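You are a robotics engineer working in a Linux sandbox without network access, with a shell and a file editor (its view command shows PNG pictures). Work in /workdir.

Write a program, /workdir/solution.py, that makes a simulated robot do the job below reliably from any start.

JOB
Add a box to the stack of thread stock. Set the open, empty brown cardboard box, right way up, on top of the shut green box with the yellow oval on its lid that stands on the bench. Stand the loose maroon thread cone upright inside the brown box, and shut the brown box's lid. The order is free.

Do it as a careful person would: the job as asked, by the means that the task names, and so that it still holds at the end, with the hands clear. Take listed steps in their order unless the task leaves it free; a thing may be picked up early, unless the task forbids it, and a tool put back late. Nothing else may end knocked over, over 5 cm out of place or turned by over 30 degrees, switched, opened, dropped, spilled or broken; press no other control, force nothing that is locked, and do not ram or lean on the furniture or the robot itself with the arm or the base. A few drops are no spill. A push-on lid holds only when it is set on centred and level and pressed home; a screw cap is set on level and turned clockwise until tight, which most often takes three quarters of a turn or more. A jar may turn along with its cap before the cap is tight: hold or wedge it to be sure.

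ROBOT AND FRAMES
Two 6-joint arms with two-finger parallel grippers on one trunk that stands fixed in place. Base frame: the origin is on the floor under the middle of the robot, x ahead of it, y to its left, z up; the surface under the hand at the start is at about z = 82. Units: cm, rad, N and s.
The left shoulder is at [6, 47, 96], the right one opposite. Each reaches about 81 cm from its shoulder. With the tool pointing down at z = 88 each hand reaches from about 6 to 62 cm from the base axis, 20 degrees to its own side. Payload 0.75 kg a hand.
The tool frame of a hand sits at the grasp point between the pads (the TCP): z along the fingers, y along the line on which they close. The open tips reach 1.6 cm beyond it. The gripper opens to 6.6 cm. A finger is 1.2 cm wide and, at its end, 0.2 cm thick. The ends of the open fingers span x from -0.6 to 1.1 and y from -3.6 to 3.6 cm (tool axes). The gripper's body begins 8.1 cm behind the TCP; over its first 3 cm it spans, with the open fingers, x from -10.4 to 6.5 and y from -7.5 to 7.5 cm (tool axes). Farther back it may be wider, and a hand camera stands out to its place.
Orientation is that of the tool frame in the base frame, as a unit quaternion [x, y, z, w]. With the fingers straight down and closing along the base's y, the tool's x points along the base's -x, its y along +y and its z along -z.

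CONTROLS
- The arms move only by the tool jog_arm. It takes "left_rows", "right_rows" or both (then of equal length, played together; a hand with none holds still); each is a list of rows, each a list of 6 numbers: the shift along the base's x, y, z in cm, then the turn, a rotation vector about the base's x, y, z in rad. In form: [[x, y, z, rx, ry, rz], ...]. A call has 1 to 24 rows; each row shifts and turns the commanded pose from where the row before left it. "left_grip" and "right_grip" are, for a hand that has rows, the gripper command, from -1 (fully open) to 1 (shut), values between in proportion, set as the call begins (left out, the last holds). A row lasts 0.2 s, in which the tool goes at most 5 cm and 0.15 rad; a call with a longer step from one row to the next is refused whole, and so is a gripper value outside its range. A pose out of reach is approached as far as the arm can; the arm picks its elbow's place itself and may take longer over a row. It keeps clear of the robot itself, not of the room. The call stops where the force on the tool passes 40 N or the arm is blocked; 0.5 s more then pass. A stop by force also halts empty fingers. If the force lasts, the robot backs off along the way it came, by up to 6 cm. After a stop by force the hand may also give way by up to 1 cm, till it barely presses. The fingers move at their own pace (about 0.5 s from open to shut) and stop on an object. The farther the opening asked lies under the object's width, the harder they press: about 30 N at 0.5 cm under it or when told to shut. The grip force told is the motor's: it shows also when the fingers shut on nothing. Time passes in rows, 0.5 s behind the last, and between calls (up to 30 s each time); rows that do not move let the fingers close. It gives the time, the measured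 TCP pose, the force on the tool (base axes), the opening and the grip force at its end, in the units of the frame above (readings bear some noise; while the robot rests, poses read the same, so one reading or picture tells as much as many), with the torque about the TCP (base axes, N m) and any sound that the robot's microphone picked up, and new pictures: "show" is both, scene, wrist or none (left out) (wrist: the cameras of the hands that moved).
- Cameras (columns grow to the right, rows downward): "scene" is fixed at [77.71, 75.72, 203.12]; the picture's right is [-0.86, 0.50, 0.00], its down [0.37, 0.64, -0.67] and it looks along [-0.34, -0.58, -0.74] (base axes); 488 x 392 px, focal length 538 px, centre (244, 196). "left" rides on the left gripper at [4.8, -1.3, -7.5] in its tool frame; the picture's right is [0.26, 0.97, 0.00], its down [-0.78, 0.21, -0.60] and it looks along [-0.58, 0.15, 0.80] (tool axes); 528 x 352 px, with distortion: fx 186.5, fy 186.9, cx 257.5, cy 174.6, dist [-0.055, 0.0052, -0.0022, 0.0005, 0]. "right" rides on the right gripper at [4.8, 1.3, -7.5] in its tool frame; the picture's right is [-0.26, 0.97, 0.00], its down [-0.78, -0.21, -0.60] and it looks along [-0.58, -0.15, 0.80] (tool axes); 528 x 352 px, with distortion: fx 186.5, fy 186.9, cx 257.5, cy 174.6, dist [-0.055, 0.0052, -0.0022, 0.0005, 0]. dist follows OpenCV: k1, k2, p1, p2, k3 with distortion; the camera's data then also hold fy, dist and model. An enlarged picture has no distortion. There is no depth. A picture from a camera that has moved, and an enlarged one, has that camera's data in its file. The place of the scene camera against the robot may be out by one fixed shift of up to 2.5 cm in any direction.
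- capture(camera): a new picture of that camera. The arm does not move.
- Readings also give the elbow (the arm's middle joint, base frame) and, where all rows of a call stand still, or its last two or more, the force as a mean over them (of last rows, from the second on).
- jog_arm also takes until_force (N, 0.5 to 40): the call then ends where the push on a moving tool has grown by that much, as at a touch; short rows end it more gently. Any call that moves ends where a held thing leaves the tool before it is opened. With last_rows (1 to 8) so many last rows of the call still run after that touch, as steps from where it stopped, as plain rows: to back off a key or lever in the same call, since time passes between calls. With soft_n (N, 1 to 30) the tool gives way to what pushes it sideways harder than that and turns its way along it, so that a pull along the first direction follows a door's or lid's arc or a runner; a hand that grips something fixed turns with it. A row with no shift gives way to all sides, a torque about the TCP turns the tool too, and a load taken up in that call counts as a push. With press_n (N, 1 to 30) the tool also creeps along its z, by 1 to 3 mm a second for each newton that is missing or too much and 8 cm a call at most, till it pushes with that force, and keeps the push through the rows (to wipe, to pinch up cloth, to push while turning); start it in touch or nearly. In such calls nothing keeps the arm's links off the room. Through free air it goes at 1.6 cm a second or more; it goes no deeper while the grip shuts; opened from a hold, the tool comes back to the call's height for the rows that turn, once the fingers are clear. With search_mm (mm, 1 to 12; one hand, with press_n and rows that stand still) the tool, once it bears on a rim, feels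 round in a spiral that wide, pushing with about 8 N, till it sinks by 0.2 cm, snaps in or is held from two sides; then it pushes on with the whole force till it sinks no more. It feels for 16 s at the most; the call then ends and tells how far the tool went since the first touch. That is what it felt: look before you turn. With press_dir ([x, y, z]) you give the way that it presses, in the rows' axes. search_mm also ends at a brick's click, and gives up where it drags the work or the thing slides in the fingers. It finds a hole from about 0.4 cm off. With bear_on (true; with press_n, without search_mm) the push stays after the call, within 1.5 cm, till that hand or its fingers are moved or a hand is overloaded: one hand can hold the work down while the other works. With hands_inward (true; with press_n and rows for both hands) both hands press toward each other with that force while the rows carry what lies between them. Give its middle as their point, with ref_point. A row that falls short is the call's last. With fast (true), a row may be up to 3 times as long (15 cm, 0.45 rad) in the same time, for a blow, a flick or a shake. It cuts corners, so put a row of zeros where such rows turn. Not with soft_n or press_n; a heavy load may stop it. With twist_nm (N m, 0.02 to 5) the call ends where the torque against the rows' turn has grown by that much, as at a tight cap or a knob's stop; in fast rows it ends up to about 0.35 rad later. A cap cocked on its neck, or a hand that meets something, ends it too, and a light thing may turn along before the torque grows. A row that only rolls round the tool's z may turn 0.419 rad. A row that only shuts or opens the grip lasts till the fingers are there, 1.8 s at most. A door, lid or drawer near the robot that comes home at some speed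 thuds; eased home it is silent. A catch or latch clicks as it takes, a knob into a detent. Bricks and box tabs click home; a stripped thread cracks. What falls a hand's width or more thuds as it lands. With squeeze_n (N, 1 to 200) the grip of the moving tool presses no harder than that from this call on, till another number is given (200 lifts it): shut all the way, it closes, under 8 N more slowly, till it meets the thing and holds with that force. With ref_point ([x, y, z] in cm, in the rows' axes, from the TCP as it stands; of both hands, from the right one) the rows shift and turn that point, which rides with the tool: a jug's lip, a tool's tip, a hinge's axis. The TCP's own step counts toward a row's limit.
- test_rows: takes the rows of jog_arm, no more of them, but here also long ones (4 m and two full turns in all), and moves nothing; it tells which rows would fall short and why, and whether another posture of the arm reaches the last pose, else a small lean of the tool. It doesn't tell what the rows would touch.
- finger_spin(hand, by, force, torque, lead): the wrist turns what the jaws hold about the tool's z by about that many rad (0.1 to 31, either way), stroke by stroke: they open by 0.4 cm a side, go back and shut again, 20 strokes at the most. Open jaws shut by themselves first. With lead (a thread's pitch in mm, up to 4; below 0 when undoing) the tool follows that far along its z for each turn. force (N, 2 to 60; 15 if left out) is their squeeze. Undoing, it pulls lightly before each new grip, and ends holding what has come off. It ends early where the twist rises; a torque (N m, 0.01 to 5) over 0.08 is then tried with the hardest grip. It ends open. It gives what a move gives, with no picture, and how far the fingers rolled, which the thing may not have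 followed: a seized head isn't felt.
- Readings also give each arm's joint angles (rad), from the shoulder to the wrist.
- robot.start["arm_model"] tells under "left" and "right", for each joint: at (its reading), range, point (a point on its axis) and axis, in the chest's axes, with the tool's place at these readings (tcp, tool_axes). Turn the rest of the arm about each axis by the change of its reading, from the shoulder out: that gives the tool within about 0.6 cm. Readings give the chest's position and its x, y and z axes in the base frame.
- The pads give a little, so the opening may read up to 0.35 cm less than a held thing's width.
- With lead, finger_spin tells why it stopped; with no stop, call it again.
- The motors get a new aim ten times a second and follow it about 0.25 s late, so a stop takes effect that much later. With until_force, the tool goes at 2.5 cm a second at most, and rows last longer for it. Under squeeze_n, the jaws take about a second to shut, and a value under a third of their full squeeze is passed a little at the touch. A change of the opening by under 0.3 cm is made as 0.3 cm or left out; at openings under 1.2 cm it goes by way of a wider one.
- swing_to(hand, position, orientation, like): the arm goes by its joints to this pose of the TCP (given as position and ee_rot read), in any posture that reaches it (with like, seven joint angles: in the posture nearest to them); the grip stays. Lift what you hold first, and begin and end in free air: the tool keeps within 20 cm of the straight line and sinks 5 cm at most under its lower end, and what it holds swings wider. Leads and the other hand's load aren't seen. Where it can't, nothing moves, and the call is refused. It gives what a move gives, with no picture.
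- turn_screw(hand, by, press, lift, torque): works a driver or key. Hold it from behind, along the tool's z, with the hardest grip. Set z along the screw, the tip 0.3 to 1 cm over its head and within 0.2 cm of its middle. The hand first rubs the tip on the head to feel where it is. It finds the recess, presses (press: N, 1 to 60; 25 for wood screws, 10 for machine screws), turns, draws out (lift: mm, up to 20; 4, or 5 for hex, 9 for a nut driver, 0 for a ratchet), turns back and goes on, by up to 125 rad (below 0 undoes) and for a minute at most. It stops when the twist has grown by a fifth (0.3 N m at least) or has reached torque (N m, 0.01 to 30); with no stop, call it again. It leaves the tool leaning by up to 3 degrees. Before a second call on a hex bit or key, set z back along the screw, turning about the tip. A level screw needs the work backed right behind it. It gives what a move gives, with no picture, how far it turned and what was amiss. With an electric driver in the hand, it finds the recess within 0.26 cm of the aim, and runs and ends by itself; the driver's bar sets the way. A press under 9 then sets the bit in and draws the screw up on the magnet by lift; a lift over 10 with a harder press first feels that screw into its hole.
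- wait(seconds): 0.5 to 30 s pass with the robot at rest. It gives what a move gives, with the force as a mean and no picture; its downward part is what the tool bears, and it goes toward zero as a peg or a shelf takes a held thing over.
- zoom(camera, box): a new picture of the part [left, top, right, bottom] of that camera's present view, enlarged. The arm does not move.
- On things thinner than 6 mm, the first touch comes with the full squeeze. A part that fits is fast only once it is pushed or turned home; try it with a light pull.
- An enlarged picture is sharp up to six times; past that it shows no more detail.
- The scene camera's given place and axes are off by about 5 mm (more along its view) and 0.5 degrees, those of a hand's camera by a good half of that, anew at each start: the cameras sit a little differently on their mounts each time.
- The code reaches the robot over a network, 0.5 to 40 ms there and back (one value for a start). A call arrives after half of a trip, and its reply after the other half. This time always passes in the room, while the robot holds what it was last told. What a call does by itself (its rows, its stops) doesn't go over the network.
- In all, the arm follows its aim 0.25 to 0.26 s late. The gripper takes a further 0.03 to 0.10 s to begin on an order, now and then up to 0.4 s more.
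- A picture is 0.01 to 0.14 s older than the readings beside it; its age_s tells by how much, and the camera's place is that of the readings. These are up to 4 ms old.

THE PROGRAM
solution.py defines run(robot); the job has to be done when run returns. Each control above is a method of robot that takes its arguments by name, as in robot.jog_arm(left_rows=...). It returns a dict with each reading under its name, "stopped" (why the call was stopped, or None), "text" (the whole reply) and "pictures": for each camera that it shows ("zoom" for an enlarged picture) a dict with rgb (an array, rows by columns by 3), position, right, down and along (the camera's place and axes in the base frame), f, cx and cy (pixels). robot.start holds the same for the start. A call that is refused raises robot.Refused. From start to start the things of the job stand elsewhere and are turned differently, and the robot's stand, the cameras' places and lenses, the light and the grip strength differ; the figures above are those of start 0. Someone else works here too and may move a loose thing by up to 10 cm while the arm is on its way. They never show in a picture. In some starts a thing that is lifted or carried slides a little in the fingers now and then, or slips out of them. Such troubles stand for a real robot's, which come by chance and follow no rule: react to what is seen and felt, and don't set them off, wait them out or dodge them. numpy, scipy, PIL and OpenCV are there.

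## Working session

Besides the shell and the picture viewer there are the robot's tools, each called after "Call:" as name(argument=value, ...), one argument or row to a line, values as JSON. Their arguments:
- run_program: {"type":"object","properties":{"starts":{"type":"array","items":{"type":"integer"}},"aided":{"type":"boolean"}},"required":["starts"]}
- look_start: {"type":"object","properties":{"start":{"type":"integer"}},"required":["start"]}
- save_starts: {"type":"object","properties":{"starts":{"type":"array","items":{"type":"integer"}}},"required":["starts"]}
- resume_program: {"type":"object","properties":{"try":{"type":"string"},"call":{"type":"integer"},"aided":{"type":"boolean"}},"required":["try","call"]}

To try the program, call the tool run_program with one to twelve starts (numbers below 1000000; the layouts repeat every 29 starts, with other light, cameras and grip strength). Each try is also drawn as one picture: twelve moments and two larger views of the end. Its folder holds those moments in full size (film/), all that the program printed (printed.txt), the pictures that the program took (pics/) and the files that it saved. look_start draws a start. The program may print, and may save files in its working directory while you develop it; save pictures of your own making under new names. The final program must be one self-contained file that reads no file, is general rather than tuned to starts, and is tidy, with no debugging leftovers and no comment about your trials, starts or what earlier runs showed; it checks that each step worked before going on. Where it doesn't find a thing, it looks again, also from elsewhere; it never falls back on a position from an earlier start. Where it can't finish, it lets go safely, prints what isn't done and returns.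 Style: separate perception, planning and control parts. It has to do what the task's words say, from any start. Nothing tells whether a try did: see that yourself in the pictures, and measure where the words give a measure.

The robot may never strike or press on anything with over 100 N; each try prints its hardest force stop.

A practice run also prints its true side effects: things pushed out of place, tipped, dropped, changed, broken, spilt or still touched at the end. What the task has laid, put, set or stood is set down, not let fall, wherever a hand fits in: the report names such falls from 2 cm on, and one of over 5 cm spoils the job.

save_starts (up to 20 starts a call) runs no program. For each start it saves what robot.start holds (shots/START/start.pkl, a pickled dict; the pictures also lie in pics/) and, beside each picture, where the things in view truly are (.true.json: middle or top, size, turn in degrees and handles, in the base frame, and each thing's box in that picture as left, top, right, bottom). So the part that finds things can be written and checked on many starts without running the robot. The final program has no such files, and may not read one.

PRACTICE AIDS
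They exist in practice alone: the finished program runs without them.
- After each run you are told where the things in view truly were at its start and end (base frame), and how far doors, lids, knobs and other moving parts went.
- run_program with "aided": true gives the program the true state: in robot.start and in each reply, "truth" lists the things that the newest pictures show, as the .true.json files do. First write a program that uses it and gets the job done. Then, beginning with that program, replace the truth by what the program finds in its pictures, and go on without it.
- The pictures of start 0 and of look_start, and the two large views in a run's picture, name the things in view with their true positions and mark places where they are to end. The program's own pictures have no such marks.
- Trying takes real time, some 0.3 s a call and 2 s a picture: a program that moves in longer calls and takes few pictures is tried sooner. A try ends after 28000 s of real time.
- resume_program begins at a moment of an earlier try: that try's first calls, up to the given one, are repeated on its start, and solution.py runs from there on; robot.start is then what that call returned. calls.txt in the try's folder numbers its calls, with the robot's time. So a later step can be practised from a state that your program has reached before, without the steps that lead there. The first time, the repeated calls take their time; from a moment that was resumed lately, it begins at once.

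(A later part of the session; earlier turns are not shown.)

```bash
cd /workdir; cat src/e_job.py
```

```text
# ======================================================================================
# The job
# ======================================================================================

class Job:
    """Takes up the cone, stacks the box, stands the cone in it and shuts the lid. The cone comes
    first, as the open lid of the stacked box may overhang the place where it stands."""

    ROUNDS, REPEATS = 40, 4

    def __init__(self, robot):
        self.refused = robot.Refused
        link = Link(robot)
        self.left, self.right = Arm(link, 'left'), Arm(link, 'right')
        self.eyes = Eyes(robot, (self.left, self.right))
        self.green = self.box = self.cone = None
        self.lid = LID_OPEN
        self.loading = self.cone_hold = self.box_hold = self.box_goal = None
        self.cone_inside = False
        self.tries = Counter()

    # ---- getting about

    def obstacles(self, cone=True, box=True):
        blocks = [BENCH]
        if self.green is not None:
            blocks.append(solid_block(self.green, GREEN))
        if box and self.box is not None and self.box_hold is None:
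            blocks += brown_blocks(self.box, self.lid)
        if cone and self.cone is not None and self.cone_hold is None:
            blocks.append(solid_block(self.cone, np.array([2.0, 2.0, CONE_HEIGHT])))
        return blocks

    def travel(self, arm, goal, detours=(), tolerance=0.3):
        balls, pace = hand_balls(arm.side, arm.opening), Arm.FREE
        if arm is self.left and self.cone_hold is not None:
            balls, pace = np.vstack([balls, cone_balls(self.cone_hold)]), Arm.CARRY
        other = self.right if arm is self.left else self.left
        blocks = self.obstacles() + other.reach.blocks(other.tool)
        arm.follow(route(arm.reach, arm.aim, goal, balls, blocks, detours), pace, tolerance)

    def park(self, arm):
        sights = [thing([0, y, z]) for thing in (self.green, self.box) if thing is not None
                  for y in (-10, 0, 10) for z in (5, 20)]
        sights = sights or [[x, y, BENCH_Z + 8] for x in (35, 55) for y in (-25, -5, 15)]
        goal = parking_pose(arm.reach, self.eyes.wide.origin, sights)
        if norm(goal.p - arm.aim.p) > 1:
            self.travel(arm, goal, tolerance=1.5)

    # ---- finding the boxes

    def search_by_hand(self, shape, spots, levels, turn):
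        for x, y in spots:
            arm = self.left if y > 5 and self.cone_hold is None else self.right
            spot = np.array([x, y, BENCH_Z])
            for pose in viewing_poses(arm.reach, spot, [heading(spot - arm.reach.shoulder)]):
                self.travel(arm, pose, tolerance=1)
                view = self.eyes.wrist(arm)
                fit = max((self.eyes.sweep(view, shape, self.eyes.expect(arm, standing(x, y, z, 270), 2), 20, turn)
                           for z in levels), key=merit)
                found = self.eyes.unskew(arm, fit) if fit.score > 0.55 and fit.seen > 70 else None
                self.park(arm)
                if found is not None:
                    return found
        return None

    def search(self, name, shape, spots, levels, turn):
        pose = (self.eyes.search_scene(shape, spots, levels, turn)
                or self.search_by_hand(shape, spots, levels, turn))
        if pose is None:
            raise Setback(f'the {name} box is not to be seen')
        return pose

    def survey(self):
        """Find both boxes without knowing anything about their places."""
        for arm in (self.left, self.right):
            self.park(arm)
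        green = self.search('green', green_shape(), [(48, 5), (48, -30), (48, 40)], [BENCH_Z], 90)
        x, y = green.p[:2]
        box = self.search('brown', brown_shape(self.lid), [(x + 5, y - 28), (x + 5, y + 28)], [BENCH_Z], 180)
        self.green, self.box = green.levelled(BENCH_Z), box.levelled(BENCH_Z)

    def on_top(self, pose):
        return pose.p[2] > BENCH_Z + GREEN[2] / 2

    def grounded(self, pose):
        """A pose of the brown box, put on the level of the bench or of the green box's top."""
        return pose.levelled(BENCH_Z + self.on_top(pose) * GREEN[2])

    def look_at_green(self, view):
        view.hide_box(self.box, BROWN, self.green.p)
        fit = self.eyes.track(view, green_shape(), self.eyes.expect(None, self.green, 0.7), 11, 24)
        if fit is not None:
            self.green = fit.pose.levelled(BENCH_Z)

    def refresh(self):
        """Bring the places of both boxes and the angle of the lid up to date."""
        self.box = self.grounded(self.box)
        self.look_at_green(self.eyes.scene(self.green([0, 0, 7]), 24))
        view = self.eyes.scene(self.box([0, 0, 7]), 27)
        if not self.on_top(self.box):
            view.hide_box(self.green, GREEN, self.box.p)
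        shape = brown_shape(self.lid)
        fit = self.eyes.track(view, shape, self.eyes.expect(None, self.box, 1.2), 12, 42)
        if fit is None:
            self.box = self.grounded(self.search('brown', shape, [self.box.p[:2], self.green.p[:2] + [5, -28]],
                                                 [BENCH_Z, BENCH_Z + GREEN[2]], 180))
        else:
            self.box, self.lid = self.grounded(fit.pose), lid_angle(view, fit.pose, self.lid)

    def see_box(self, arm, place, radius=0, turn=0, lid=False):
        """Measure the standing brown box with a hand's camera, given how far off it may well be
        and how far at the most, and its lid if asked. Tells whether it was seen."""
        view = self.eyes.wrist(arm, self.cone_hold if arm is self.left else None)
        fit = self.eyes.track(view, brown_shape(self.lid), self.eyes.expect(arm, self.box, place), radius, turn)
        if fit is None or fit.pose.tilt > 11:
            return False
        if lid:
            self.lid = lid_angle(view, fit.pose, self.lid)
        self.box = self.eyes.unskew(arm, fit)
        return True

    def stands_within(self, place, across, along, turn):
        """Whether the brown box stands on the green one, this close to a place."""
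        off = stack_pose(self.green, place).inverse() @ self.box
        return self.on_top(self.box) and abs(off.p[0]) < across and abs(off.p[1]) < along and abs(off.yaw) < turn

    # ---- the cone

    @property
    def spare_spot(self):
        """A place on the bench beside the green box, clear of the lid of the stacked box."""
        return self.green.p + [-3, 28, 0]

    def find_cone(self):
        arm, centre = self.left, self.green.p + [0, 22, 0]
        spots = [(centre + shift, azimuth) for shift, azimuth in (
            ([0, 0, 0], 0), ([0, 0, 0], -60), ([0, 20, 0], -20), ([15, 0, 0], -30), ([-8, -12, 0], -50))]
        if self.cone is not None:
            spots.insert(0, (np.r_[self.cone.p[:2], BENCH_Z], heading(self.cone.p - arm.reach.shoulder)))
        for spot, azimuth in spots:
            for pose in viewing_poses(arm.reach, spot, [azimuth]):
                self.travel(arm, pose, tolerance=1)
                if arm.sighted is None:
                    self.align_scene(arm)
                view = self.eyes.wrist(arm)
                view.hide_box(self.green, GREEN, spot)
                cone = self.eyes.loose_cone(arm, view, spot, 22)
                if cone is not None:
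                    return cone
        raise Setback('the cone is not to be seen')

    def align_scene(self, arm):
        """Use a hand's sight of the green box to take out the scene camera's sideways error."""
        fit = self.eyes.track(self.eyes.wrist(arm), green_shape(), self.eyes.expect(arm, self.green, 2))
        if fit is not None and fit.score > 0.55:
            error = 0.8 * (self.green.p - self.eyes.unskew(arm, fit).p) * [1, 1, 0]
            self.eyes.correct_scene(error)
            self.green, self.box = self.green.shifted(-error), self.box.shifted(-error)

    def see_cone(self, radius):
        """Measure the loose cone from close by; gives how far it has shifted, or None if that is much."""
        arm, before = self.left, self.cone
        seen = self.eyes.loose_cone(arm, self.eyes.wrist(arm), np.r_[middle(before)[:2], BENCH_Z], radius, 3)
        if seen is None:
            raise Setback('the cone is no longer where it was')
        self.cone, shift = seen, middle(seen) - middle(before)
        return shift if norm(shift[:2]) < 1.5 and seen.R[:, 2] @ before.R[:, 2] > 0.97 else None

    def take_cone(self):
        arm = self.left
        arm.grip(FULL_OPEN)
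        self.cone = self.find_cone()
        self.loading = self.loading or plan_loading(arm.reach, self.green)

        def planned():
            return plan_cone_grasp(arm.reach, self.cone, self.loading, self.spare_spot, self.obstacles(cone=False))

        self.travel(arm, arm.reach.drawn_in(planned().backed(10).raised(4)), tolerance=1)
        self.see_cone(12)
        for _ in range(4):
            grasp = planned()
            self.travel(arm, grasp.backed(6).raised(1))
            shift = self.see_cone(12)
            if shift is not None:
                break
        else:
            raise Setback('the cone does not stay in its place')
        grasp = grasp.shifted(shift)
        arm.creep([grasp.backed(4.5), grasp.backed(1.5)])
        self.grip_cone(grasp)
        arm.creep([arm.aim.raised(3)])
        self.check_cone()

    def grip_cone(self, grasp):
        """Bring the narrow fingertips right onto the cone's axis, and shut them."""
        arm = self.left
        for _ in range(5):
            shift = self.see_cone(4)
            if shift is None or norm(shift) > 1.5:
                raise Setback('the cone is not between the fingers')
            grasp = grasp.shifted(shift)
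            miss = grasp(TIP) - arm.tool(TIP)
            if (np.abs(miss @ grasp.R) < [0.2, 0.5, 0.4]).all():
                break
            arm.creep([grasp], 0.9)
        arm.grip(0, squeeze_n=18)
        if not self.gripping():
            raise Setback('the fingers missed the cone')
        self.cone_hold = arm.tool.inverse() @ self.cone

    def gripping(self):
        return 1.2 < self.left.opening < 4.8

    def check_cone(self):
        """Measure how the cone sits in the fingers."""
        if not self.gripping():
            raise Setback('the cone is not in the fingers')
        seen = self.eyes.held_cone(self.left, self.cone_hold) or self.cone_hold
        meant = cone_hold(self.loading.lean, self.loading.height)
        self.cone_hold = Pose(seen.p, turn_between(meant.R[:, 2], seen.R[:, 2]) @ meant.R)

    def needs_regrip(self):
        """Whether the cone sits in the fingers unfit for the box, or has slid so that it may slip out."""
        meant = cone_hold(self.loading.lean, self.loading.height)
        off, _, height = self.cone_hold.inverse()(TIP)
        unsafe = abs(off) > 0.55 or height > max(self.loading.height + 0.6, 5.4)
        return self.cone_hold.R[:, 2] @ meant.R[:, 2] < 0.96 or (unsafe and self.tries['stand_cone'] < 4)

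    def release_cone(self, goal, beyond, opening):
        arm = self.left
        arm.set_down(goal, beyond)
        arm.ease_off()
        arm.grip(opening)
        self.cone, self.cone_hold = arm.tool @ self.cone_hold, None

    def stand_cone(self):
        """Stand the held cone on the bench, to be taken anew."""
        arm = self.left

        def goal():
            return plan_standing(arm.reach, arm.aim, self.cone_hold, self.spare_spot, self.obstacles())[0]

        self.travel(arm, goal().raised(5))
        self.check_cone()
        self.release_cone(goal(), 2.0, FULL_OPEN)
        arm.creep([arm.aim.backed(4).raised(1), arm.aim.backed(8).raised(4)])

    def hold_cone_aside(self):
        spot = self.spare_spot + 4 * UP
        pose = standing(*spot, heading(spot - self.left.reach.shoulder)) @ self.cone_hold.inverse()
        if norm(pose.p - self.left.aim.p) > 3:
            self.travel(self.left, pose, tolerance=1.5)

    def plan_entry(self, doubt=0.0):
        """The hand's way into the brown box, in the box's frame. The box may be so much nearer than it seems."""
        reach = self.left.reach
        for nearer in (0.0, doubt, 2 * doubt):
            box = self.box.shifted(-nearer * reach.outward(self.box.p))
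            path = entry_path(reach, box, self.lid, self.cone_hold)
            if path is not None:
                return [box.inverse() @ pose for pose in path]
        raise Setback('the inside of the box is out of reach')

    def put_cone(self):
        arm = self.left
        above = self.box @ self.plan_entry(0.8)[0]
        door = doorstep(arm.reach, self.box, above)
        self.travel(arm, door, around_lid(self.box, arm.aim, above))
        if not self.see_box(arm, 1.2, 11, 24):
            arm.follow([arm.reach.leaned_out(door.turned(about('z', 25), door.p).raised(2))], Arm.CARRY)
            if not self.see_box(arm, 1.2, 11, 24):
                raise Setback('the box is not in front of the cone')
        path = self.plan_entry(0.8)
        try:
            arm.follow([self.box @ path[0]], Arm.CARRY)
            self.check_cone()
            self.see_box(arm, 0.6)
            path = self.plan_entry()
            arm.follow([self.box @ path[0]], Arm.FINE)
            arm.creep([self.box @ pose for pose in path[1:3]])
            self.see_box(arm, 0.4)
            arm.creep([self.box @ pose for pose in path[3:-1]])
            self.release_cone(self.box @ path[-1], 1.0, CONE_RELEASE_OPENING)
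        except Setback:
            self.note_losses()
            raise
        finally:
            poses = [self.box @ pose for pose in path[::-1]]
            arm.creep([pose for pose in poses if pose.p[2] > arm.aim.p[2] + 1], 1.4)
            arm.follow([doorstep(arm.reach, self.box, poses[-1])], Arm.CARRY, 1)
        self.cone_inside = self.look_inside(presume=True)

    def over_box(self, cone):
        return cone is not None and (np.abs(self.box.inverse()(cone.p)[:2]) < BROWN[:2]).all()

    def look_inside(self, presume=False):
        """Whether the cone stands in the brown box; as presumed, if it is not seen from any side."""
        spot = self.box([*self.box.inverse()(self.cone.p)[:2], WALL])
        arms, visited = (self.left, self.right), []
        options = [(share - 0.1 * (arm is self.right), arm, pose) for arm in arms
                   for share, pose in lookouts(arm.reach, self.box, self.lid, spot, self.obstacles())]
        for _, arm, pose in sorted(options, key=lambda option: -option[0]):
            if len(visited) < 3 and all(norm(pose(CAMERA) - eye) > 6 for eye in visited):
                visited.append(pose(CAMERA))
                self.park(self.right if arm is self.left else self.left)
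                arm.grip(FULL_OPEN)
                self.travel(arm, pose, around_lid(self.box, arm.aim, pose), 1)
                local = self.box.inverse()(spot)
                self.see_box(arm, 1.0)
                spot = self.box(local)
                seen = self.eyes.cone_in_box(arm, self.box, self.lid, spot)
                if seen is not None and self.over_box(seen):
                    if seen.tilt > 45:
                        raise Impasse('the cone has fallen over inside the box')
                    return True
        self.cone = None
        return presume

    # ---- the box

    def loading_pose(self):
        return stack_pose(self.green, self.loading.place)

    def take_box(self):
        arm = self.right
        arm.grip(FULL_OPEN)
        for _ in range(4):
            grasp, goal = plan_transfer(arm.reach, self.box, self.lid, self.green, self.loading_pose())
            expected = self.box @ grasp
            self.travel(arm, pinch_viewpoint(arm.reach, expected, self.obstacles()), tolerance=1)
            if not self.see_box(arm, 1.5, 12, 42):
                raise Setback('the brown box is not in front of the hand')
            if steps_between(expected, self.box @ grasp, 3.5, 0.25) > 1:
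                continue
            expected = self.box @ grasp
            self.travel(arm, pinch_standoff(arm.reach, expected))
            if self.see_box(arm, 0.6, 12, 42) and steps_between(expected, self.box @ grasp, 2, 0.12) == 1:
                break
        else:
            raise Setback('the brown box does not stay in its place')
        arm.grip(PINCH_OPENING)
        pinch = self.box @ grasp
        arm.follow([arm.reach.drawn_in(pinch.raised(5.5), Reach.UTMOST)], Arm.FINE)
        arm.creep([pinch.raised(4), pinch.raised(1)])
        arm.creep([pinch], 0.6)
        self.pinch_box(goal)

    def pinch_box(self, goal):
        arm = self.right
        arm.grip(0)
        if not self.pinching():
            raise Setback('the fingers missed the wall of the box')
        self.box_hold, self.box_goal = arm.tool.inverse() @ self.box, goal

    def pinching(self):
        return 0.08 < self.right.opening < 1.0

    def see_stack(self):
        """Measure in the scene camera the brown box, held over the green box or standing on it."""
        arm, held = self.right, self.box_hold is not None
        if held:
            self.box = arm.tool @ self.box_hold
        belief = Belief(self.box, 1.0, 1, 0.6, 4, arm.tool.p) if held else self.eyes.expect(None, self.box, 1.5)
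        view = self.eyes.scene(self.box([0, 0, 3]), 25)
        fit = self.eyes.track(view, brown_shape(self.lid), belief)
        if fit is not None:
            self.box = fit.pose if held else self.grounded(fit.pose)
        if held:
            self.box_hold = arm.tool.inverse() @ self.box
        self.look_at_green(view)
        self.box_goal = self.loading_pose()

    def put_box(self):
        arm, on_top = self.right, self.on_top(self.box_goal)

        def end():
            return self.box_goal @ self.box_hold.inverse()

        arm.follow(carry_waypoints(arm.reach, arm.aim, end()), Arm.CARRY, 0.5)
        if on_top:
            self.see_stack()
            arm.follow([end().raised(CARRY_GAP)], Arm.FINE)
        for tries_left in (2, 1, 0):
            self.release_box(end(), 2.5)
            if on_top:
                self.see_stack()
            if not (on_top and tries_left) or self.stands_within(self.loading.place, 0.7, 1.0, 4):
                break
            self.pinch_box(self.box_goal)
            arm.creep([arm.aim.raised(2.0)])
            arm.follow([end().raised(2.0)], Arm.FINE)
        arm.creep([arm.aim.raised(6)])
        self.park(arm)

    def release_box(self, goal, beyond):
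        arm = self.right
        if not self.pinching():
            raise Setback('the box is not in the fingers')
        arm.set_down(goal, beyond)
        arm.ease_off()
        box = self.grounded(arm.tool @ self.box_hold)
        arm.grip(PINCH_OPENING)
        self.box, self.box_hold = box, None

    def lower_box(self):
        """Set the held box down where it is."""
        arm = self.right
        box = arm.tool @ self.box_hold
        over_green = (np.abs(self.green.inverse()(box.p)[:2]) < GREEN[:2]).all()
        self.release_box(arm.aim.raised(BENCH_Z + over_green * GREEN[2] - box.p[2]), 2.5)

    def square_up(self):
        """Push the shut box toward the middle of the green box, along or across it."""
        off = stack_pose(self.green).inverse() @ self.box
        axis = int(-off.p[1] > abs(off.p[0]))
        wall = np.sign(off.p[axis]) * np.eye(3)[axis]
        change = off.inverse() @ Pose(off.p * (1 - np.abs(wall)) * [1, 1, 0] + off.p[2] * UP)

        def planned(arm):
            return plan_push(arm.reach, self.box, self.box @ change, wall, self.obstacles(box=False))

        arm = min((self.left, self.right), key=lambda arm: planned(arm)[1])
        arm.grip(FULL_OPEN)
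        self.travel(arm, planned(arm)[0][0], tolerance=0.5)
        if not self.see_box(arm, 1.2, 6, 18):
            raise Setback('the wall of the box is not in front of the hand')
        (standoff, touch, end), _ = planned(arm)
        arm.follow([touch.shifted(self.box.R @ wall * 2)], Arm.FINE)
        arm.creep([touch, end], 0.7)
        self.box = self.box @ change
        arm.follow([standoff], Arm.CARRY, 1)
        self.park(arm)

    # ---- the lid

    def face_front(self):
        """Bring the right hand before the box's front wall, and measure the box from there."""
        arm = self.right
        arm.grip(FULL_OPEN)
        self.travel(arm, backstop_pose(self.box).shifted(self.box.R @ [7, 0, 4]), tolerance=0.5)
        if not self.see_box(arm, 1.2, 6, 18):
            raise Setback('the front of the box is not to be seen')

    def shut_lid(self):
        arm, helper = self.left, self.right
        arm.grip(0)
        poses = plan_lid_sweep(arm.reach, self.box, self.lid)
        behind = poses[0].shifted(self.box.R @ [-3, 0, 1])
        self.travel(arm, behind, around_lid(self.box, arm.aim, behind))
        top = self.box.p[2] + HINGE[2]
        self.face_front()
        backstop = backstop_pose(self.box)
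        helper.follow([backstop.shifted(self.box.R @ [2, 0, 0])], Arm.FINE)
        helper.creep([backstop], 0.7)
        arm.creep(poses, 2.0)
        arm.set_down(poses[-1].raised(top + 0.5 - poses[-1](TIP)[2]), 2.0)
        self.lid = 0.0
        arm.creep([arm.aim.raised(5)], 2.5)
        helper.follow([backstop.shifted(self.box.R @ [7, 0, 4])], Arm.CARRY, 1)
        self.park(arm)
        self.see_box(helper, 0.6, lid=True)
        self.park(helper)

    # ---- the whole

    def undone(self):
        stacked = self.box is not None and self.box_hold is None and self.stands_within((0, 0), 2.5, 4.5, 20)
        return [task for task, done in (('the brown box is not squarely on the green box', stacked),
                                        ('the cone does not stand in the brown box', self.cone_inside),
                                        ('the lid is not shut', self.lid < LID_AJAR)) if not done]

    def next_step(self):
        """The next thing that is to be done, or None."""
        if self.box is None:
            return self.survey
        if self.box_hold is not None:
            return self.put_box
        if self.cone_hold is None and not self.cone_inside:
            self.cone_inside = self.over_box(self.cone) and self.look_inside()
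            if not self.cone_inside:
                return self.take_cone
        if self.cone_hold is not None:
            if not self.needs_regrip():
                self.hold_cone_aside()
                self.check_cone()
            if self.needs_regrip():
                return self.stand_cone
        else:
            self.park(self.left)
        self.park(self.right)
        self.refresh()
        if not self.cone_inside:
            return self.put_cone if self.stands_within(self.loading.place, 1.8, 2.2, 12) else self.take_box
        if self.lid >= LID_AJAR and self.tries['shut_lid'] < 3:
            return self.shut_lid
        off = stack_pose(self.green).inverse()(self.box.p)
        if self.on_top(self.box) and max(abs(off[0]), -off[1]) > 1.2 and self.tries['square_up'] < 4:
            return self.square_up
        return None

    def note_losses(self):
        """Take note of what has left the fingers, and of where it did so."""
        if self.box_hold is not None and not self.pinching():
            self.box, self.box_hold = self.grounded(self.right.tool @ self.box_hold), None
        if self.cone_hold is not None and not self.gripping():
            self.cone, self.cone_hold = Pose([*(self.left.tool @ self.cone_hold).p[:2], BENCH_Z]), None

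    def recover(self):
        """Make sure of what the hands hold, and take empty hands out of the way."""
        self.note_losses()
        for arm, hold, opening in ((self.left, self.cone_hold, FULL_OPEN), (self.right, self.box_hold, PINCH_OPENING)):
            if hold is None:
                arm.grip(opening)
                if arm.aim.p[2] < BENCH_Z + 26:
                    arm.creep([arm.aim.raised(6)], 2.0)
                self.park(arm)

    def let_go(self):
        """Set down what the hands still hold, and take them clear."""
        for _ in range(3):
            try:
                self.note_losses()
                if self.box_hold is not None:
                    self.lower_box()
                if self.cone_hold is not None:
                    self.stand_cone()
                self.recover()
                return
            except (Setback, self.refused) as setback:
                print(f'Setback while letting go: {setback}')

    def work(self):
        """Go from step to step; tells whether that came to its proper end."""
        troubled = False
        for _ in range(self.ROUNDS):
            try:
                if troubled:
                    self.recover()
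                troubled = False
                step = self.next_step()
                if step is None:
                    return True
                self.tries[step.__name__] += 1
                step()
            except (Setback, self.refused) as setback:
                print(f'Setback: {setback}')
                self.tries[str(setback)] += 1
                troubled = True
                if isinstance(setback, Impasse) or self.tries[str(setback)] >= self.REPEATS:
                    break
        return False

    def run(self):
        if not self.work():
            self.let_go()
        undone = self.undone()
        print(f'Not done: {"; ".join(undone)}.' if undone else 'Done.')


def run(robot):
    Job(robot).run()
```

```bash
cd /workdir; cat src/c_planning.py
```

```text
# ======================================================================================
# Planning
# ======================================================================================

Block = namedtuple('Block', 'pose half')
Transfer = namedtuple('Transfer', 'grasp goal')
Loading = namedtuple('Loading', 'place lean height')

# Places on the green box, ever nearer to the left arm, where the brown box may stand to be filled.
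LOADING_PLACES = ((0.0, -2.3), (0.0, -4.5), (0.0, -6.5), (-1.3, -7.5))
PINCH_HEIGHTS = (7.3, 8.3)
PINCH_OPENING = 4.2
CONE_RELEASE_OPENING = 4.5
CARRY_GAP = 4.5
ENTRY_RISE = 11.5
PLUMB_RISE = 3.0


def tool_rotation(azimuth, lean):
    """Fingers that lean from straight down toward an azimuth, the camera on the low side."""
    return about('z', azimuth) @ about('y', 180 - lean)


def blend(a, b, share):
    return Pose(a.p + share * (b.p - a.p), from_rotvec(share * to_rotvec(b.R @ a.R.T)) @ a.R)


def steps_between(a, b, length, radians):
    return int(np.ceil(max(norm(b.p - a.p) / length, norm(to_rotvec(b.R @ a.R.T)) / radians, 1e-3)))


def hand_balls(side, opening):
    """The hand as balls in the tool frame: rows of x, y, z and radius."""
    cuts = np.vstack([np.linspace(a, b, 3, endpoint=False) for a, b in zip(FINGER[:-1], FINGER[1:])])
    balls = [(x, sign * (opening / 2 + y - 0.2), z, 0.2) for sign in (-1, 1)
             for z, x0, x1, y in cuts for x in (x0 + 0.2, x1 - 0.2)]
    balls += [(x, y, -9.35, 1.5) for y in np.linspace(-6.3, 6.3, 7) for x in (-0.6, 1.3)]
    balls += [(x, y, z, 2.0) for y in (-0.8, 0.8) for x, z in ((-7.5, -13.5), (-9.5, -12.6))]
    camera_y = -1.3 if side == 'left' else 1.3
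    balls += [(5.4, camera_y, -8.3, 1.4), (3.5, camera_y, -9.0, 0.6), (-0.7, 0, -12.5, 3.0),
              (-5, 0, -13.5, 1.5), (0, 0, -16.5, 3.5), (0, 0, -20, 3.8)]
    return np.array(balls)


def cone_balls(hold):
    return np.array([[*hold([0, 0, z]), radius] for z, radius in ((1.6, 2.5), (4.5, 2.1), (7.0, 1.8))])


def brown_blocks(box, lid):
    """The walls of the brown box, and last its lid and the lid's flap."""
    x, y, z = BROWN - [WALL / 2, WALL / 2, 0]
    blocks = [Block(box @ Pose([sign * x, 0, z / 2]), [WALL / 2, BROWN[1], z / 2]) for sign in (-1, 1)]
    blocks += [Block(box @ Pose([0, sign * y, z / 2]), [BROWN[0], WALL / 2, z / 2]) for sign in (-1, 1)]
    flap = box @ lid_frame(lid)
    return blocks + [Block(flap @ Pose([LID_LENGTH / 2, 0, 0]), [6.1, 10.1, 0.2]),
                     Block(flap @ Pose([LID_LENGTH - 0.4, 0, -0.8]), [0.3, 9.8, 0.8])]


def solid_block(pose, size):
    return Block(pose @ Pose([0, 0, size[2] / 2]), size * [1, 1, 0.5])


BENCH = Block(Pose([0, 0, BENCH_Z - 5]), [200, 200, 5])


def gap(centres, radii, blocks):
    """The least distance between some balls and some blocks."""
    least = np.inf
    for pose, half in blocks:
        out = np.abs((centres - pose.p) @ pose.R) - half
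        least = min(least, (norm(np.maximum(out, 0)) + np.minimum(out.max(1), 0) - radii).min())
    return least


class Reach:
    """What one arm can reach, and the room that it takes up."""

    EASY, LIMIT, UTMOST = 52.0, 57.0, 58.2      # from shoulder to wrist

    def __init__(self, side, start):
        model = start['arm_model'][side]
        chest = Pose(start['chest position'], np.array(start['chest axes'], float).T)
        self.side = side
        self.shoulder, elbow, wrist = chest(model['point'])[[1, 3, 5]]
        self.upper, self.fore = norm(elbow - self.shoulder), norm(wrist - elbow)
        self.hand = norm(chest(model['tcp']) - wrist)

    def wrist(self, tool):
        return tool.p - self.hand * tool.R[:, 2]

    def stretch(self, tool):
        return norm(self.wrist(tool) - self.shoulder)

    def outward(self, point):
        return unit((point - self.shoulder) * [1, 1, 0])

    def elbow(self, wrist):
        line = wrist - self.shoulder
        length = np.clip(norm(line), 5.0, self.upper + self.fore - 0.1)
        rise = np.arcsin(unit(line)[2]) + np.arccos(
            (self.upper ** 2 + length ** 2 - self.fore ** 2) / (2 * self.upper * length))
        return self.shoulder + self.upper * (np.cos(rise) * self.outward(wrist) + np.sin(rise) * UP)

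    def strain(self, tool):
        """0 for an easy pose; over 1 where the arm is stretched or a joint is near its end."""
        wrist = self.wrist(tool)
        forearm = unit(wrist - self.elbow(wrist))
        out = self.outward(wrist)
        level = np.array([-out[1], out[0], 0.0])
        bend_axis = unit(np.cross(forearm, tool.R[:, 2]))
        bend, twist, roll = np.arccos(np.clip(
            [forearm @ tool.R[:, 2], level @ bend_axis, bend_axis @ tool.R[:, 1]], -1, 1))
        stretch = norm(wrist - self.shoulder)
        return max(0.0, (stretch - self.EASY) / (self.LIMIT - self.EASY), (26 - stretch) / 6,
                   (bend - 1.95) / 0.2, (0.5 - bend) / 0.25, (twist - 1.5) / 0.5, (roll - 2.5) / 0.35,
                   (0.3 - out[0]) / 0.5)

    def drawn_in(self, tool, limit=LIMIT):
        """The pose, shifted level toward the shoulder as far as the reach demands."""
        line = self.wrist(tool) - self.shoulder
        excess = np.hypot(line[0], line[1]) - np.sqrt(max(limit ** 2 - line[2] ** 2, 100.0))
        return tool.shifted(-max(excess, 0.0) * self.outward(self.wrist(tool)))

    def leaned_out(self, tool, limit=LIMIT):
        """The pose, turned about its grasp point as far as the reach demands."""
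        axis = unit(np.cross(tool.R[:, 2], tool.p - self.shoulder))
        for angle in np.radians(np.arange(0, 41)):
            pose = Pose(tool.p, from_rotvec(angle * axis) @ tool.R)
            if self.stretch(pose) <= limit:
                break
        return pose

    def balls(self, tool, carried):
        """Centres and radii of the given balls on the tool, and of the arm."""
        wrist = self.wrist(tool)
        elbow = self.elbow(wrist)
        arm = np.vstack([np.linspace(wrist, elbow, 11)[1:], np.linspace(elbow, self.shoulder, 7)])
        return np.vstack([tool(carried[:, :3]), arm]), np.r_[carried[:, 3], np.full(len(arm), 3.2)]

    def clearance(self, tools, carried, blocks):
        centres, radii = zip(*(self.balls(tool, carried) for tool in tools))
        return gap(np.vstack(centres), np.concatenate(radii), blocks)

    def blocks(self, tool):
        """The hand, with room for a load, and the forearm, as obstacles for the other arm."""
        wrist = self.wrist(tool)
        forearm = wrist - self.elbow(wrist)
        return [Block(tool @ Pose([-2, 0, -14.5]), [9, 7.5, 7]), Block(tool @ Pose([0, 0, -2]), [3, 5.5, 5.5]),
                Block(Pose(wrist - forearm / 2, turn_between(UP, unit(forearm))), [4, 4, self.fore / 2 + 4])]

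    def facing_out(self, azimuth, distance, z, lean=0.0):
        spot = self.shoulder * [1, 1, 0] + about('z', azimuth) @ [distance, 0, z]
        return Pose(spot, tool_rotation(azimuth, lean))


def route(reach, start, goal, carried, blocks, detours=()):
    """Waypoints to the goal: straight, over the top or by a detour, whichever keeps clearest."""
    def lifted(pose, z):
        return reach.drawn_in(pose.raised(max(z - pose.p[2], 0)), reach.LIMIT - 1)

    def cost(waypoints):
        total = len(waypoints)
        for a, b in zip([start] + waypoints, waypoints):
            count = steps_between(a, b, 2.0, 0.12)
            for share in np.arange(1, count + 1) / count:
                tool = reach.drawn_in(blend(a, b, share), reach.UTMOST)
                room = reach.clearance([tool], carried, blocks)
                total += 0.3 + max(4 - room, 0) ** 3 + 20 * max(reach.strain(tool) - 1, 0)
        return total

    home = reach.facing_out(heading(goal.p - reach.shoulder), 26, BENCH_Z + 31, 15)
    options = [[goal]] + [list(detour) + [goal] for detour in detours]
    for z in BENCH_Z + np.array([19, 27, 33, 39]):
        options += [[lifted(start, z), goal], [lifted(goal, z), goal],
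                    [lifted(start, z), lifted(goal, z), goal],
                    [lifted(start, z), home, lifted(goal, z), goal]]
    return min(options, key=cost)


def viewing_poses(reach, spot, azimuths):
    """Poses high over the bench from which the hand's camera takes in the place round a spot."""
    poses = []
    for azimuth in azimuths:
        place = spot * [1, 1, 0] + about('z', azimuth) @ [-13, 0, BENCH_Z + 30]
        poses.append(reach.drawn_in(Pose(place, tool_rotation(azimuth, 18)), reach.EASY + 2))
    return [pose for pose in poses if reach.strain(pose) < 1]


def pinch_viewpoint(reach, pinch, blocks):
    """A pose above and behind a pinch from which the whole box is seen."""
    azimuth = heading(np.cross(pinch.R[:, 1], UP))
    place = pinch.p + about('z', azimuth) @ [-9, 0, 13]
    balls = hand_balls(reach.side, FULL_OPEN)
    for _ in range(8):
        pose = reach.drawn_in(Pose(place, tool_rotation(azimuth, 28)), reach.LIMIT - 1)
        if reach.clearance([pose], balls, blocks) > 3.5:
            break
        place = place + 1.5 * UP
    return pose


def pinch_standoff(reach, pinch):
    """A pose just short of a pinch, with the camera still clear of the box's rim."""
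    slant = pinch.R[:, 2] * [1, 1, 0]
    return reach.drawn_in(pinch.raised(6.5).shifted(-unit(slant) * max(16 * norm(slant) - 6.5, 0)), reach.UTMOST)


def parking_pose(reach, eye, sights):
    """A resting pose in which the arm hides least of the given points from the eye."""
    outward = 1 if reach.side == 'left' else -1
    lines = np.vstack([np.linspace(point, eye, 40) for point in sights])

    def merit(tool):
        centres, radii = reach.balls(tool, hand_balls(reach.side, FULL_OPEN))
        return min((norm(centres[:, None] - lines) - radii[:, None]).min(), 6.0)

    return max((reach.facing_out(outward * azimuth, distance, BENCH_Z + 30)
                for azimuth in (0, 15, 30) for distance in (24, 19)), key=merit)


def stack_pose(green, place=(0.0, 0.0)):
    """Where the brown box goes: in line with the green box, its hinge toward the left arm."""
    yaw = 270 + wrap(green.yaw - 270, 180)
    return standing(*green.p[:2], green.p[2] + GREEN[2], yaw) @ Pose([*place, 0])


def wall_grasps(side, lid):
    """Pinches on the brown box's walls that clear its lid, each with its drawback."""
    options = []
    for lean, z in itertools.product(range(-10, 61, 5), PINCH_HEIGHTS):
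        shallow = 0.6 * (z - PINCH_HEIGHTS[0])
        for end, x in itertools.product((-1, 1), (-2.7, -2.0, -1.3, -0.6, 0.8)):
            spot = [x, end * (BROWN[1] - WALL / 2), z]
            options.append((Pose(spot, tool_rotation(180, lean)), shallow + 0.12 * abs(x + 0.7)))
        for azimuth, y in itertools.product((-90, 90), (-3, 0, 3)):
            spot = [BROWN[0] - WALL / 2, y, z]
            options.append((Pose(spot, tool_rotation(azimuth, lean)), shallow + 0.1 * abs(y)))
    balls = hand_balls(side, PINCH_OPENING)
    blocks = brown_blocks(Pose([0, 0, 0]), lid)
    grasps = []
    for grasp, drawback in options:
        centres = grasp(balls[:, :3])
        lid_room, wall_room = (gap(centres, balls[:, 3], part) for part in (blocks[4:], blocks[:4]))
        if lid_room > 1.5 and wall_room > 0.35:
            grasps.append((grasp, drawback + 0.2 * max(3.5 - lid_room, 0) + 0.5 * max(1.5 - wall_room, 0)))
    return grasps


def plan_transfer(reach, box, lid, green, goal):
    """How to pinch the brown box and where to take it: to the goal on the green box or, if no single
    grasp reaches both places, first to a handier place on the bench."""
    grasps = wall_grasps(reach.side, lid)
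    drawbacks = np.array([drawback for _, drawback in grasps])
    balls = hand_balls(reach.side, PINCH_OPENING)
    blocks = [solid_block(green, GREEN)]

    def costs(pose):
        values = []
        for grasp, _ in grasps:
            tool = pose @ grasp
            strain = max(reach.strain(tool), reach.strain(tool.raised(CARRY_GAP - 1)))
            room = reach.clearance([tool], balls, blocks) if strain < 1.5 else 0.0
            values.append(strain ** 2 + 30 * max(strain - 1, 0) + 3 * max(2 - room, 0) ** 2)
        return np.array(values)

    here, there = costs(box) + drawbacks, costs(goal)
    best = np.argmin(here + there)
    plans = [((here + there)[best], Transfer(grasps[best][0], goal))]
    if plans[0][0] > 2.5:
        for x, y, yaw in itertools.product((0, 4), (-24, -29), range(160, 281, 20)):
            rest = standing(green.p[0] + x, green.p[1] + y, BENCH_Z, yaw)
            between = costs(rest)
            best = np.argmin(here + between)
            total = 2.0 + (here + between)[best] + (between + drawbacks + there).min()
            plans.append((total, Transfer(grasps[best][0], rest)))
    return min(plans, key=lambda plan: plan[0])[1]


def carry_waypoints(reach, start, end):
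    """Tool poses that lift a load, draw it toward the arm if it goes high, and take it over the end."""
    top = start.raised(max(end.p[2] + CARRY_GAP - start.p[2], 2.5))
    if top.p[2] - start.p[2] > 8:
        top = reach.drawn_in(top.shifted(-3 * reach.outward(top.p)), reach.LIMIT - 3)
    return [start.raised(2.5), reach.drawn_in(top), Pose([*end.p[:2], top.p[2]], end.R)]


def cone_hold(lean, height):
    """The cone in the tool frame when the fingertips, with this lean, meet its axis at this height.
    As the cone tapers, only the tips touch it."""
    R = tool_rotation(0, lean)
    return Pose(height * UP - R @ TIP, R).inverse()


def room_inside(reach, tool, balls, blocks):
    """The room that the hand has in the brown box. The face of the lid may be leaned on a little,
    as the hinge gives way."""
    centres = tool(balls[:, :3])
    hard, soft = gap(centres, balls[:, 3], blocks[:4] + blocks[5:]), gap(centres, balls[:, 3], blocks[4:5])
    return min(hard, 0.8 + 0.6 * soft) - 1.5 * max(reach.strain(tool) - 0.9, 0) + 2 * min(hard - 0.3, 0)


def roomiest(reach, tool, balls, blocks, turn, rises=(0,)):
    """The pose with most room, also when raised, of those nudged by about a cm on the level and
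    by about so many degrees."""
    def nudged(v):
        return Pose(tool.p + np.r_[v[:2], 0], from_rotvec(np.radians(turn) * v[2:]) @ tool.R)

    def cost(v):
        poses = [nudged(v).raised(rise) for rise in rises]
        room = min(room_inside(reach, pose, balls, blocks) for pose in poses)
        return -min(room, 2.5) + 10 * max(reach.strain(poses[-1]) - 1, 0) + 0.15 * v @ v + 0.3 * (v @ v) ** 2

    v = np.zeros(5)
    for size in (0.7, 0.3):
        simplex = v + np.vstack([np.zeros(5), size * np.eye(5)])
        v = minimize(cost, v, method='Nelder-Mead', options={'initial_simplex': simplex, 'maxfev': 200}).x
    return nudged(v)


def loaded_hand(side, hold):
    return np.vstack([hand_balls(side, CONE_RELEASE_OPENING), cone_balls(hold)])


def best_spot(reach, box, lid, hold):
    """The tool pose with most room in which the held cone stands in the box, and that room."""
    balls, blocks = loaded_hand(reach.side, hold), brown_blocks(box, lid)
    tools = [box @ standing(x, y, WALL, turn) @ hold.inverse()
             for x, y, turn in itertools.product((0.5, 1.2, 1.9, 2.6), (-3, -1.5, 0), range(10, 71, 10))]
    rooms = [room_inside(reach, tool, balls, blocks) if reach.strain(tool) < 1.6 else -9 for tool in tools]
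    return tools[np.argmax(rooms)], max(rooms)


def plan_loading(reach, green):
    """Where the box is to stand on the green box while it is filled, and how to hold the cone.
    A place near the middle and a low, safe grip are best, as long as they leave the hand room."""
    def merit(loading):
        box = stack_pose(green, loading.place).shifted(1.2 * reach.outward(green.p))
        room = best_spot(reach, box, LID_OPEN, cone_hold(loading.lean, loading.height))[1]
        return min(room, 1.3) - 0.5 * loading.height - 0.05 * norm(loading.place) + 0.15 * loading.place[0]

    return max(map(Loading._make, itertools.product(LOADING_PLACES, range(10, 36, 5), (4.3, 5.0))), key=merit)


def entry_path(reach, box, lid, hold):
    """Tool poses from above the box down to where the held cone stands in it; None if out of reach.
    The last stretch is plumb, so that the opened fingers can go back along it past the cone."""
    balls, blocks = loaded_hand(reach.side, hold), brown_blocks(box, lid)
    bottom = roomiest(reach, best_spot(reach, box, lid, hold)[0], balls, blocks, 2.5, (0, PLUMB_RISE))
    poses = [bottom, bottom.raised(PLUMB_RISE)]
    for _ in range(5):
        poses.append(roomiest(reach, poses[-1].raised((ENTRY_RISE - PLUMB_RISE) / 5), balls, blocks, 4.0))
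    fits = all(reach.stretch(pose) < Reach.UTMOST and room_inside(reach, pose, balls, blocks) > -1 for pose in poses)
    return poses[::-1] if fits else None


def doorstep(reach, box, above):
    """A pose just outside the box's near end, from which the hand comes in past the lid."""
    x, _, z = box.inverse()(above.p)
    return reach.leaned_out(Pose(box([x + 1, -BROWN[1] - 7, z + 1]), above.R))


def around_lid(box, start, goal):
    """Detours that lead round the near end of the open lid."""
    corners = [[(-15, -21, 20)], [(-15, -21, 20), (-3, -21, 20)], [(-7, -21, 20)], [(-5, -20, 24), (-15, -19, 22)]]
    return [[Pose(box(corner), blend(start, goal, (k + 1) / (len(way) + 1)).R) for k, corner in enumerate(way)]
            for way in corners]


def awkwardness(reach, tools, balls, blocks):
    """The cost of passing through some poses: for straining the arm and for coming close to things."""
    strain = max(reach.strain(tool) for tool in tools)
    room = reach.clearance(tools, balls, blocks)
    return strain ** 2 + 30 * max(strain - 1, 0) + max(3 - room, 0) ** 2 + 30 * max(0.8 - room, 0)


def plan_standing(reach, start, hold, spot, blocks):
    """The tool pose that stands the held cone on a spot, when coming from the start; and its cost."""
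    balls = hand_balls(reach.side, FULL_OPEN)

    def cost(tool):
        way = [blend(start.raised(8), tool.raised(8), share) for share in (0.25, 0.5, 0.75, 1)]
        return (awkwardness(reach, way + [tool, tool.backed(7)], balls, blocks)
                + 0.3 * norm(to_rotvec(tool.R @ start.R.T)))

    tool = min((standing(*spot, yaw) @ hold.inverse() for yaw in range(0, 360, 15)), key=cost)
    return tool, cost(tool)


def plan_cone_grasp(reach, cone, loading, spot, blocks):
    """A tool pose on the cone: if it stands, as the loading asks; if it lies, such that it can be
    stood up on the spot."""
    balls = hand_balls(reach.side, FULL_OPEN)
    if cone.tilt < 45:
        foot, ahead = cone([0, 0, loading.height]) - loading.height * UP, heading(cone.p - reach.shoulder)
        options = [(standing(*foot, ahead + turn) @ cone_hold(loading.lean + change, loading.height).inverse(),
                    abs(turn) / 100 + drawback)
                   for change, drawback in ((0, 0), (7, 3), (-7, 6)) for turn in range(-90, 91, 10)]
    else:
        cone = lying(*middle(cone)[:2], middle(cone)[2] - 1.9, heading(cone.R[:, 2]))
        grasps = [cone_hold(lean, 3.8).inverse().shifted([0.3, 0, 0]) @ Pose([0, 0, 0], about('z', roll))
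                  for lean in range(30, 101, 10) for roll in (0, 180)]
        options = [(cone @ grasp, plan_standing(reach, cone @ grasp, grasp.inverse(), spot, blocks)[1])
                   for grasp in grasps]
        balls = balls[balls[:, 2] < -2.5]

    def cost(option):
        tool, drawback = option
        return drawback + awkwardness(reach, [tool, tool.backed(3), tool.backed(7), tool.raised(5)], balls, blocks)

    return min(options, key=cost)[0]


def lookouts(reach, box, lid, spot, blocks):
    """Poses from which a hand's camera looks into the brown box, each with the share that it
    sees of a cone standing on the spot."""
    shape, balls = brown_shape(lid), hand_balls(reach.side, FULL_OPEN)
    cone = box.inverse()(spot) + np.linspace(0.5, CONE_HEIGHT, 12)[:, None, None] * UP + 2 * circle(6)
    ahead = heading(spot - reach.shoulder)
    options = []
    for turn, lean, gaze, distance in itertools.product(range(-60, 61, 15), range(0, 41, 8), (4, 16), (19, 23, 27)):
        R = tool_rotation(ahead + turn, lean)
        eye = spot + 5 * UP - distance * R @ about('y', -gaze)[:, 2]
        tool = Pose(eye - R @ CAMERA, R)
        if reach.strain(tool) < 1 and reach.clearance([tool], balls, blocks) > 2.5:
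            share = shape.visible(cone.reshape(-1, 3), box.inverse()(eye)).mean()
            options.append((share - 0.01 * distance + 0.004 * (lean + gaze), tool))
    return options


def plan_push(reach, box, goal, wall, blocks):
    """The tool poses in which the open fingertips stand off, touch, and have pushed to its goal,
    a wall of the brown box that is given by its outward normal; and their cost."""
    balls = hand_balls(reach.side, FULL_OPEN)

    def poses(lean):
        R = tool_rotation(heading(-wall), lean)
        touch = Pose(wall * BROWN + 4.5 * UP - R @ TIP, R)
        return box @ touch.shifted(6 * wall + 3 * UP), box @ touch, goal @ touch

    def cost(lean):
        return awkwardness(reach, poses(lean), balls, blocks) + abs(lean - 50) / 40

    lean = min(range(35, 76, 5), key=cost)
    return poses(lean), cost(lean)


def backstop_pose(box):
    """Open fingertips against the box's front wall, which keep it from tipping under the lid."""
    R = box.R @ tool_rotation(180, 60)
    return Pose(box([BROWN[0] + 0.1, -2, 7.0]) - 1.6 * R[:, 2], R)


def plan_lid_sweep(reach, box, lid):
    """Poses of the shut fingers whose tips push the lid over from behind, down to the rim.
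    The tips slide toward the hinge on the way, so that their drag holds the box down."""
    body = hand_balls(reach.side, 0.0)
    body = body[body[:, 2] < -2]
    angles = np.r_[np.arange(lid + 22, 14, -9.0), 12.0]

    def poses(y, turn, last_lean):
        tools = []
        for angle in angles:
            R = box.R @ tool_rotation(turn, np.interp(angle, [30, 100], [last_lean, 62]))
            tip = (box @ lid_frame(angle))([np.interp(angle, [20, 50, 115], [9.5, 8.3, 9.8]), y, 0.5])
            tools.append(Pose(tip - 1.6 * R[:, 2], R))
        return tools

    def cost(option):
        tools = poses(*option)
        strain = max(reach.strain(tool) for tool in tools)
        room = min(reach.clearance([tool], body, brown_blocks(box, min(angle, lid)))
                   for tool, angle in zip(tools[::3], angles[::3]))
        y, turn, last_lean = option
        return (strain ** 2 + 30 * max(strain - 1, 0) + max(1.2 - room, 0) * 5
                + abs(y) / 10 + abs(turn) / 60 + abs(last_lean - 40) / 40)

    return poses(*min(itertools.product((-1, -3), (0, 15, 30), (40, 47, 54, 60)), key=cost))
```

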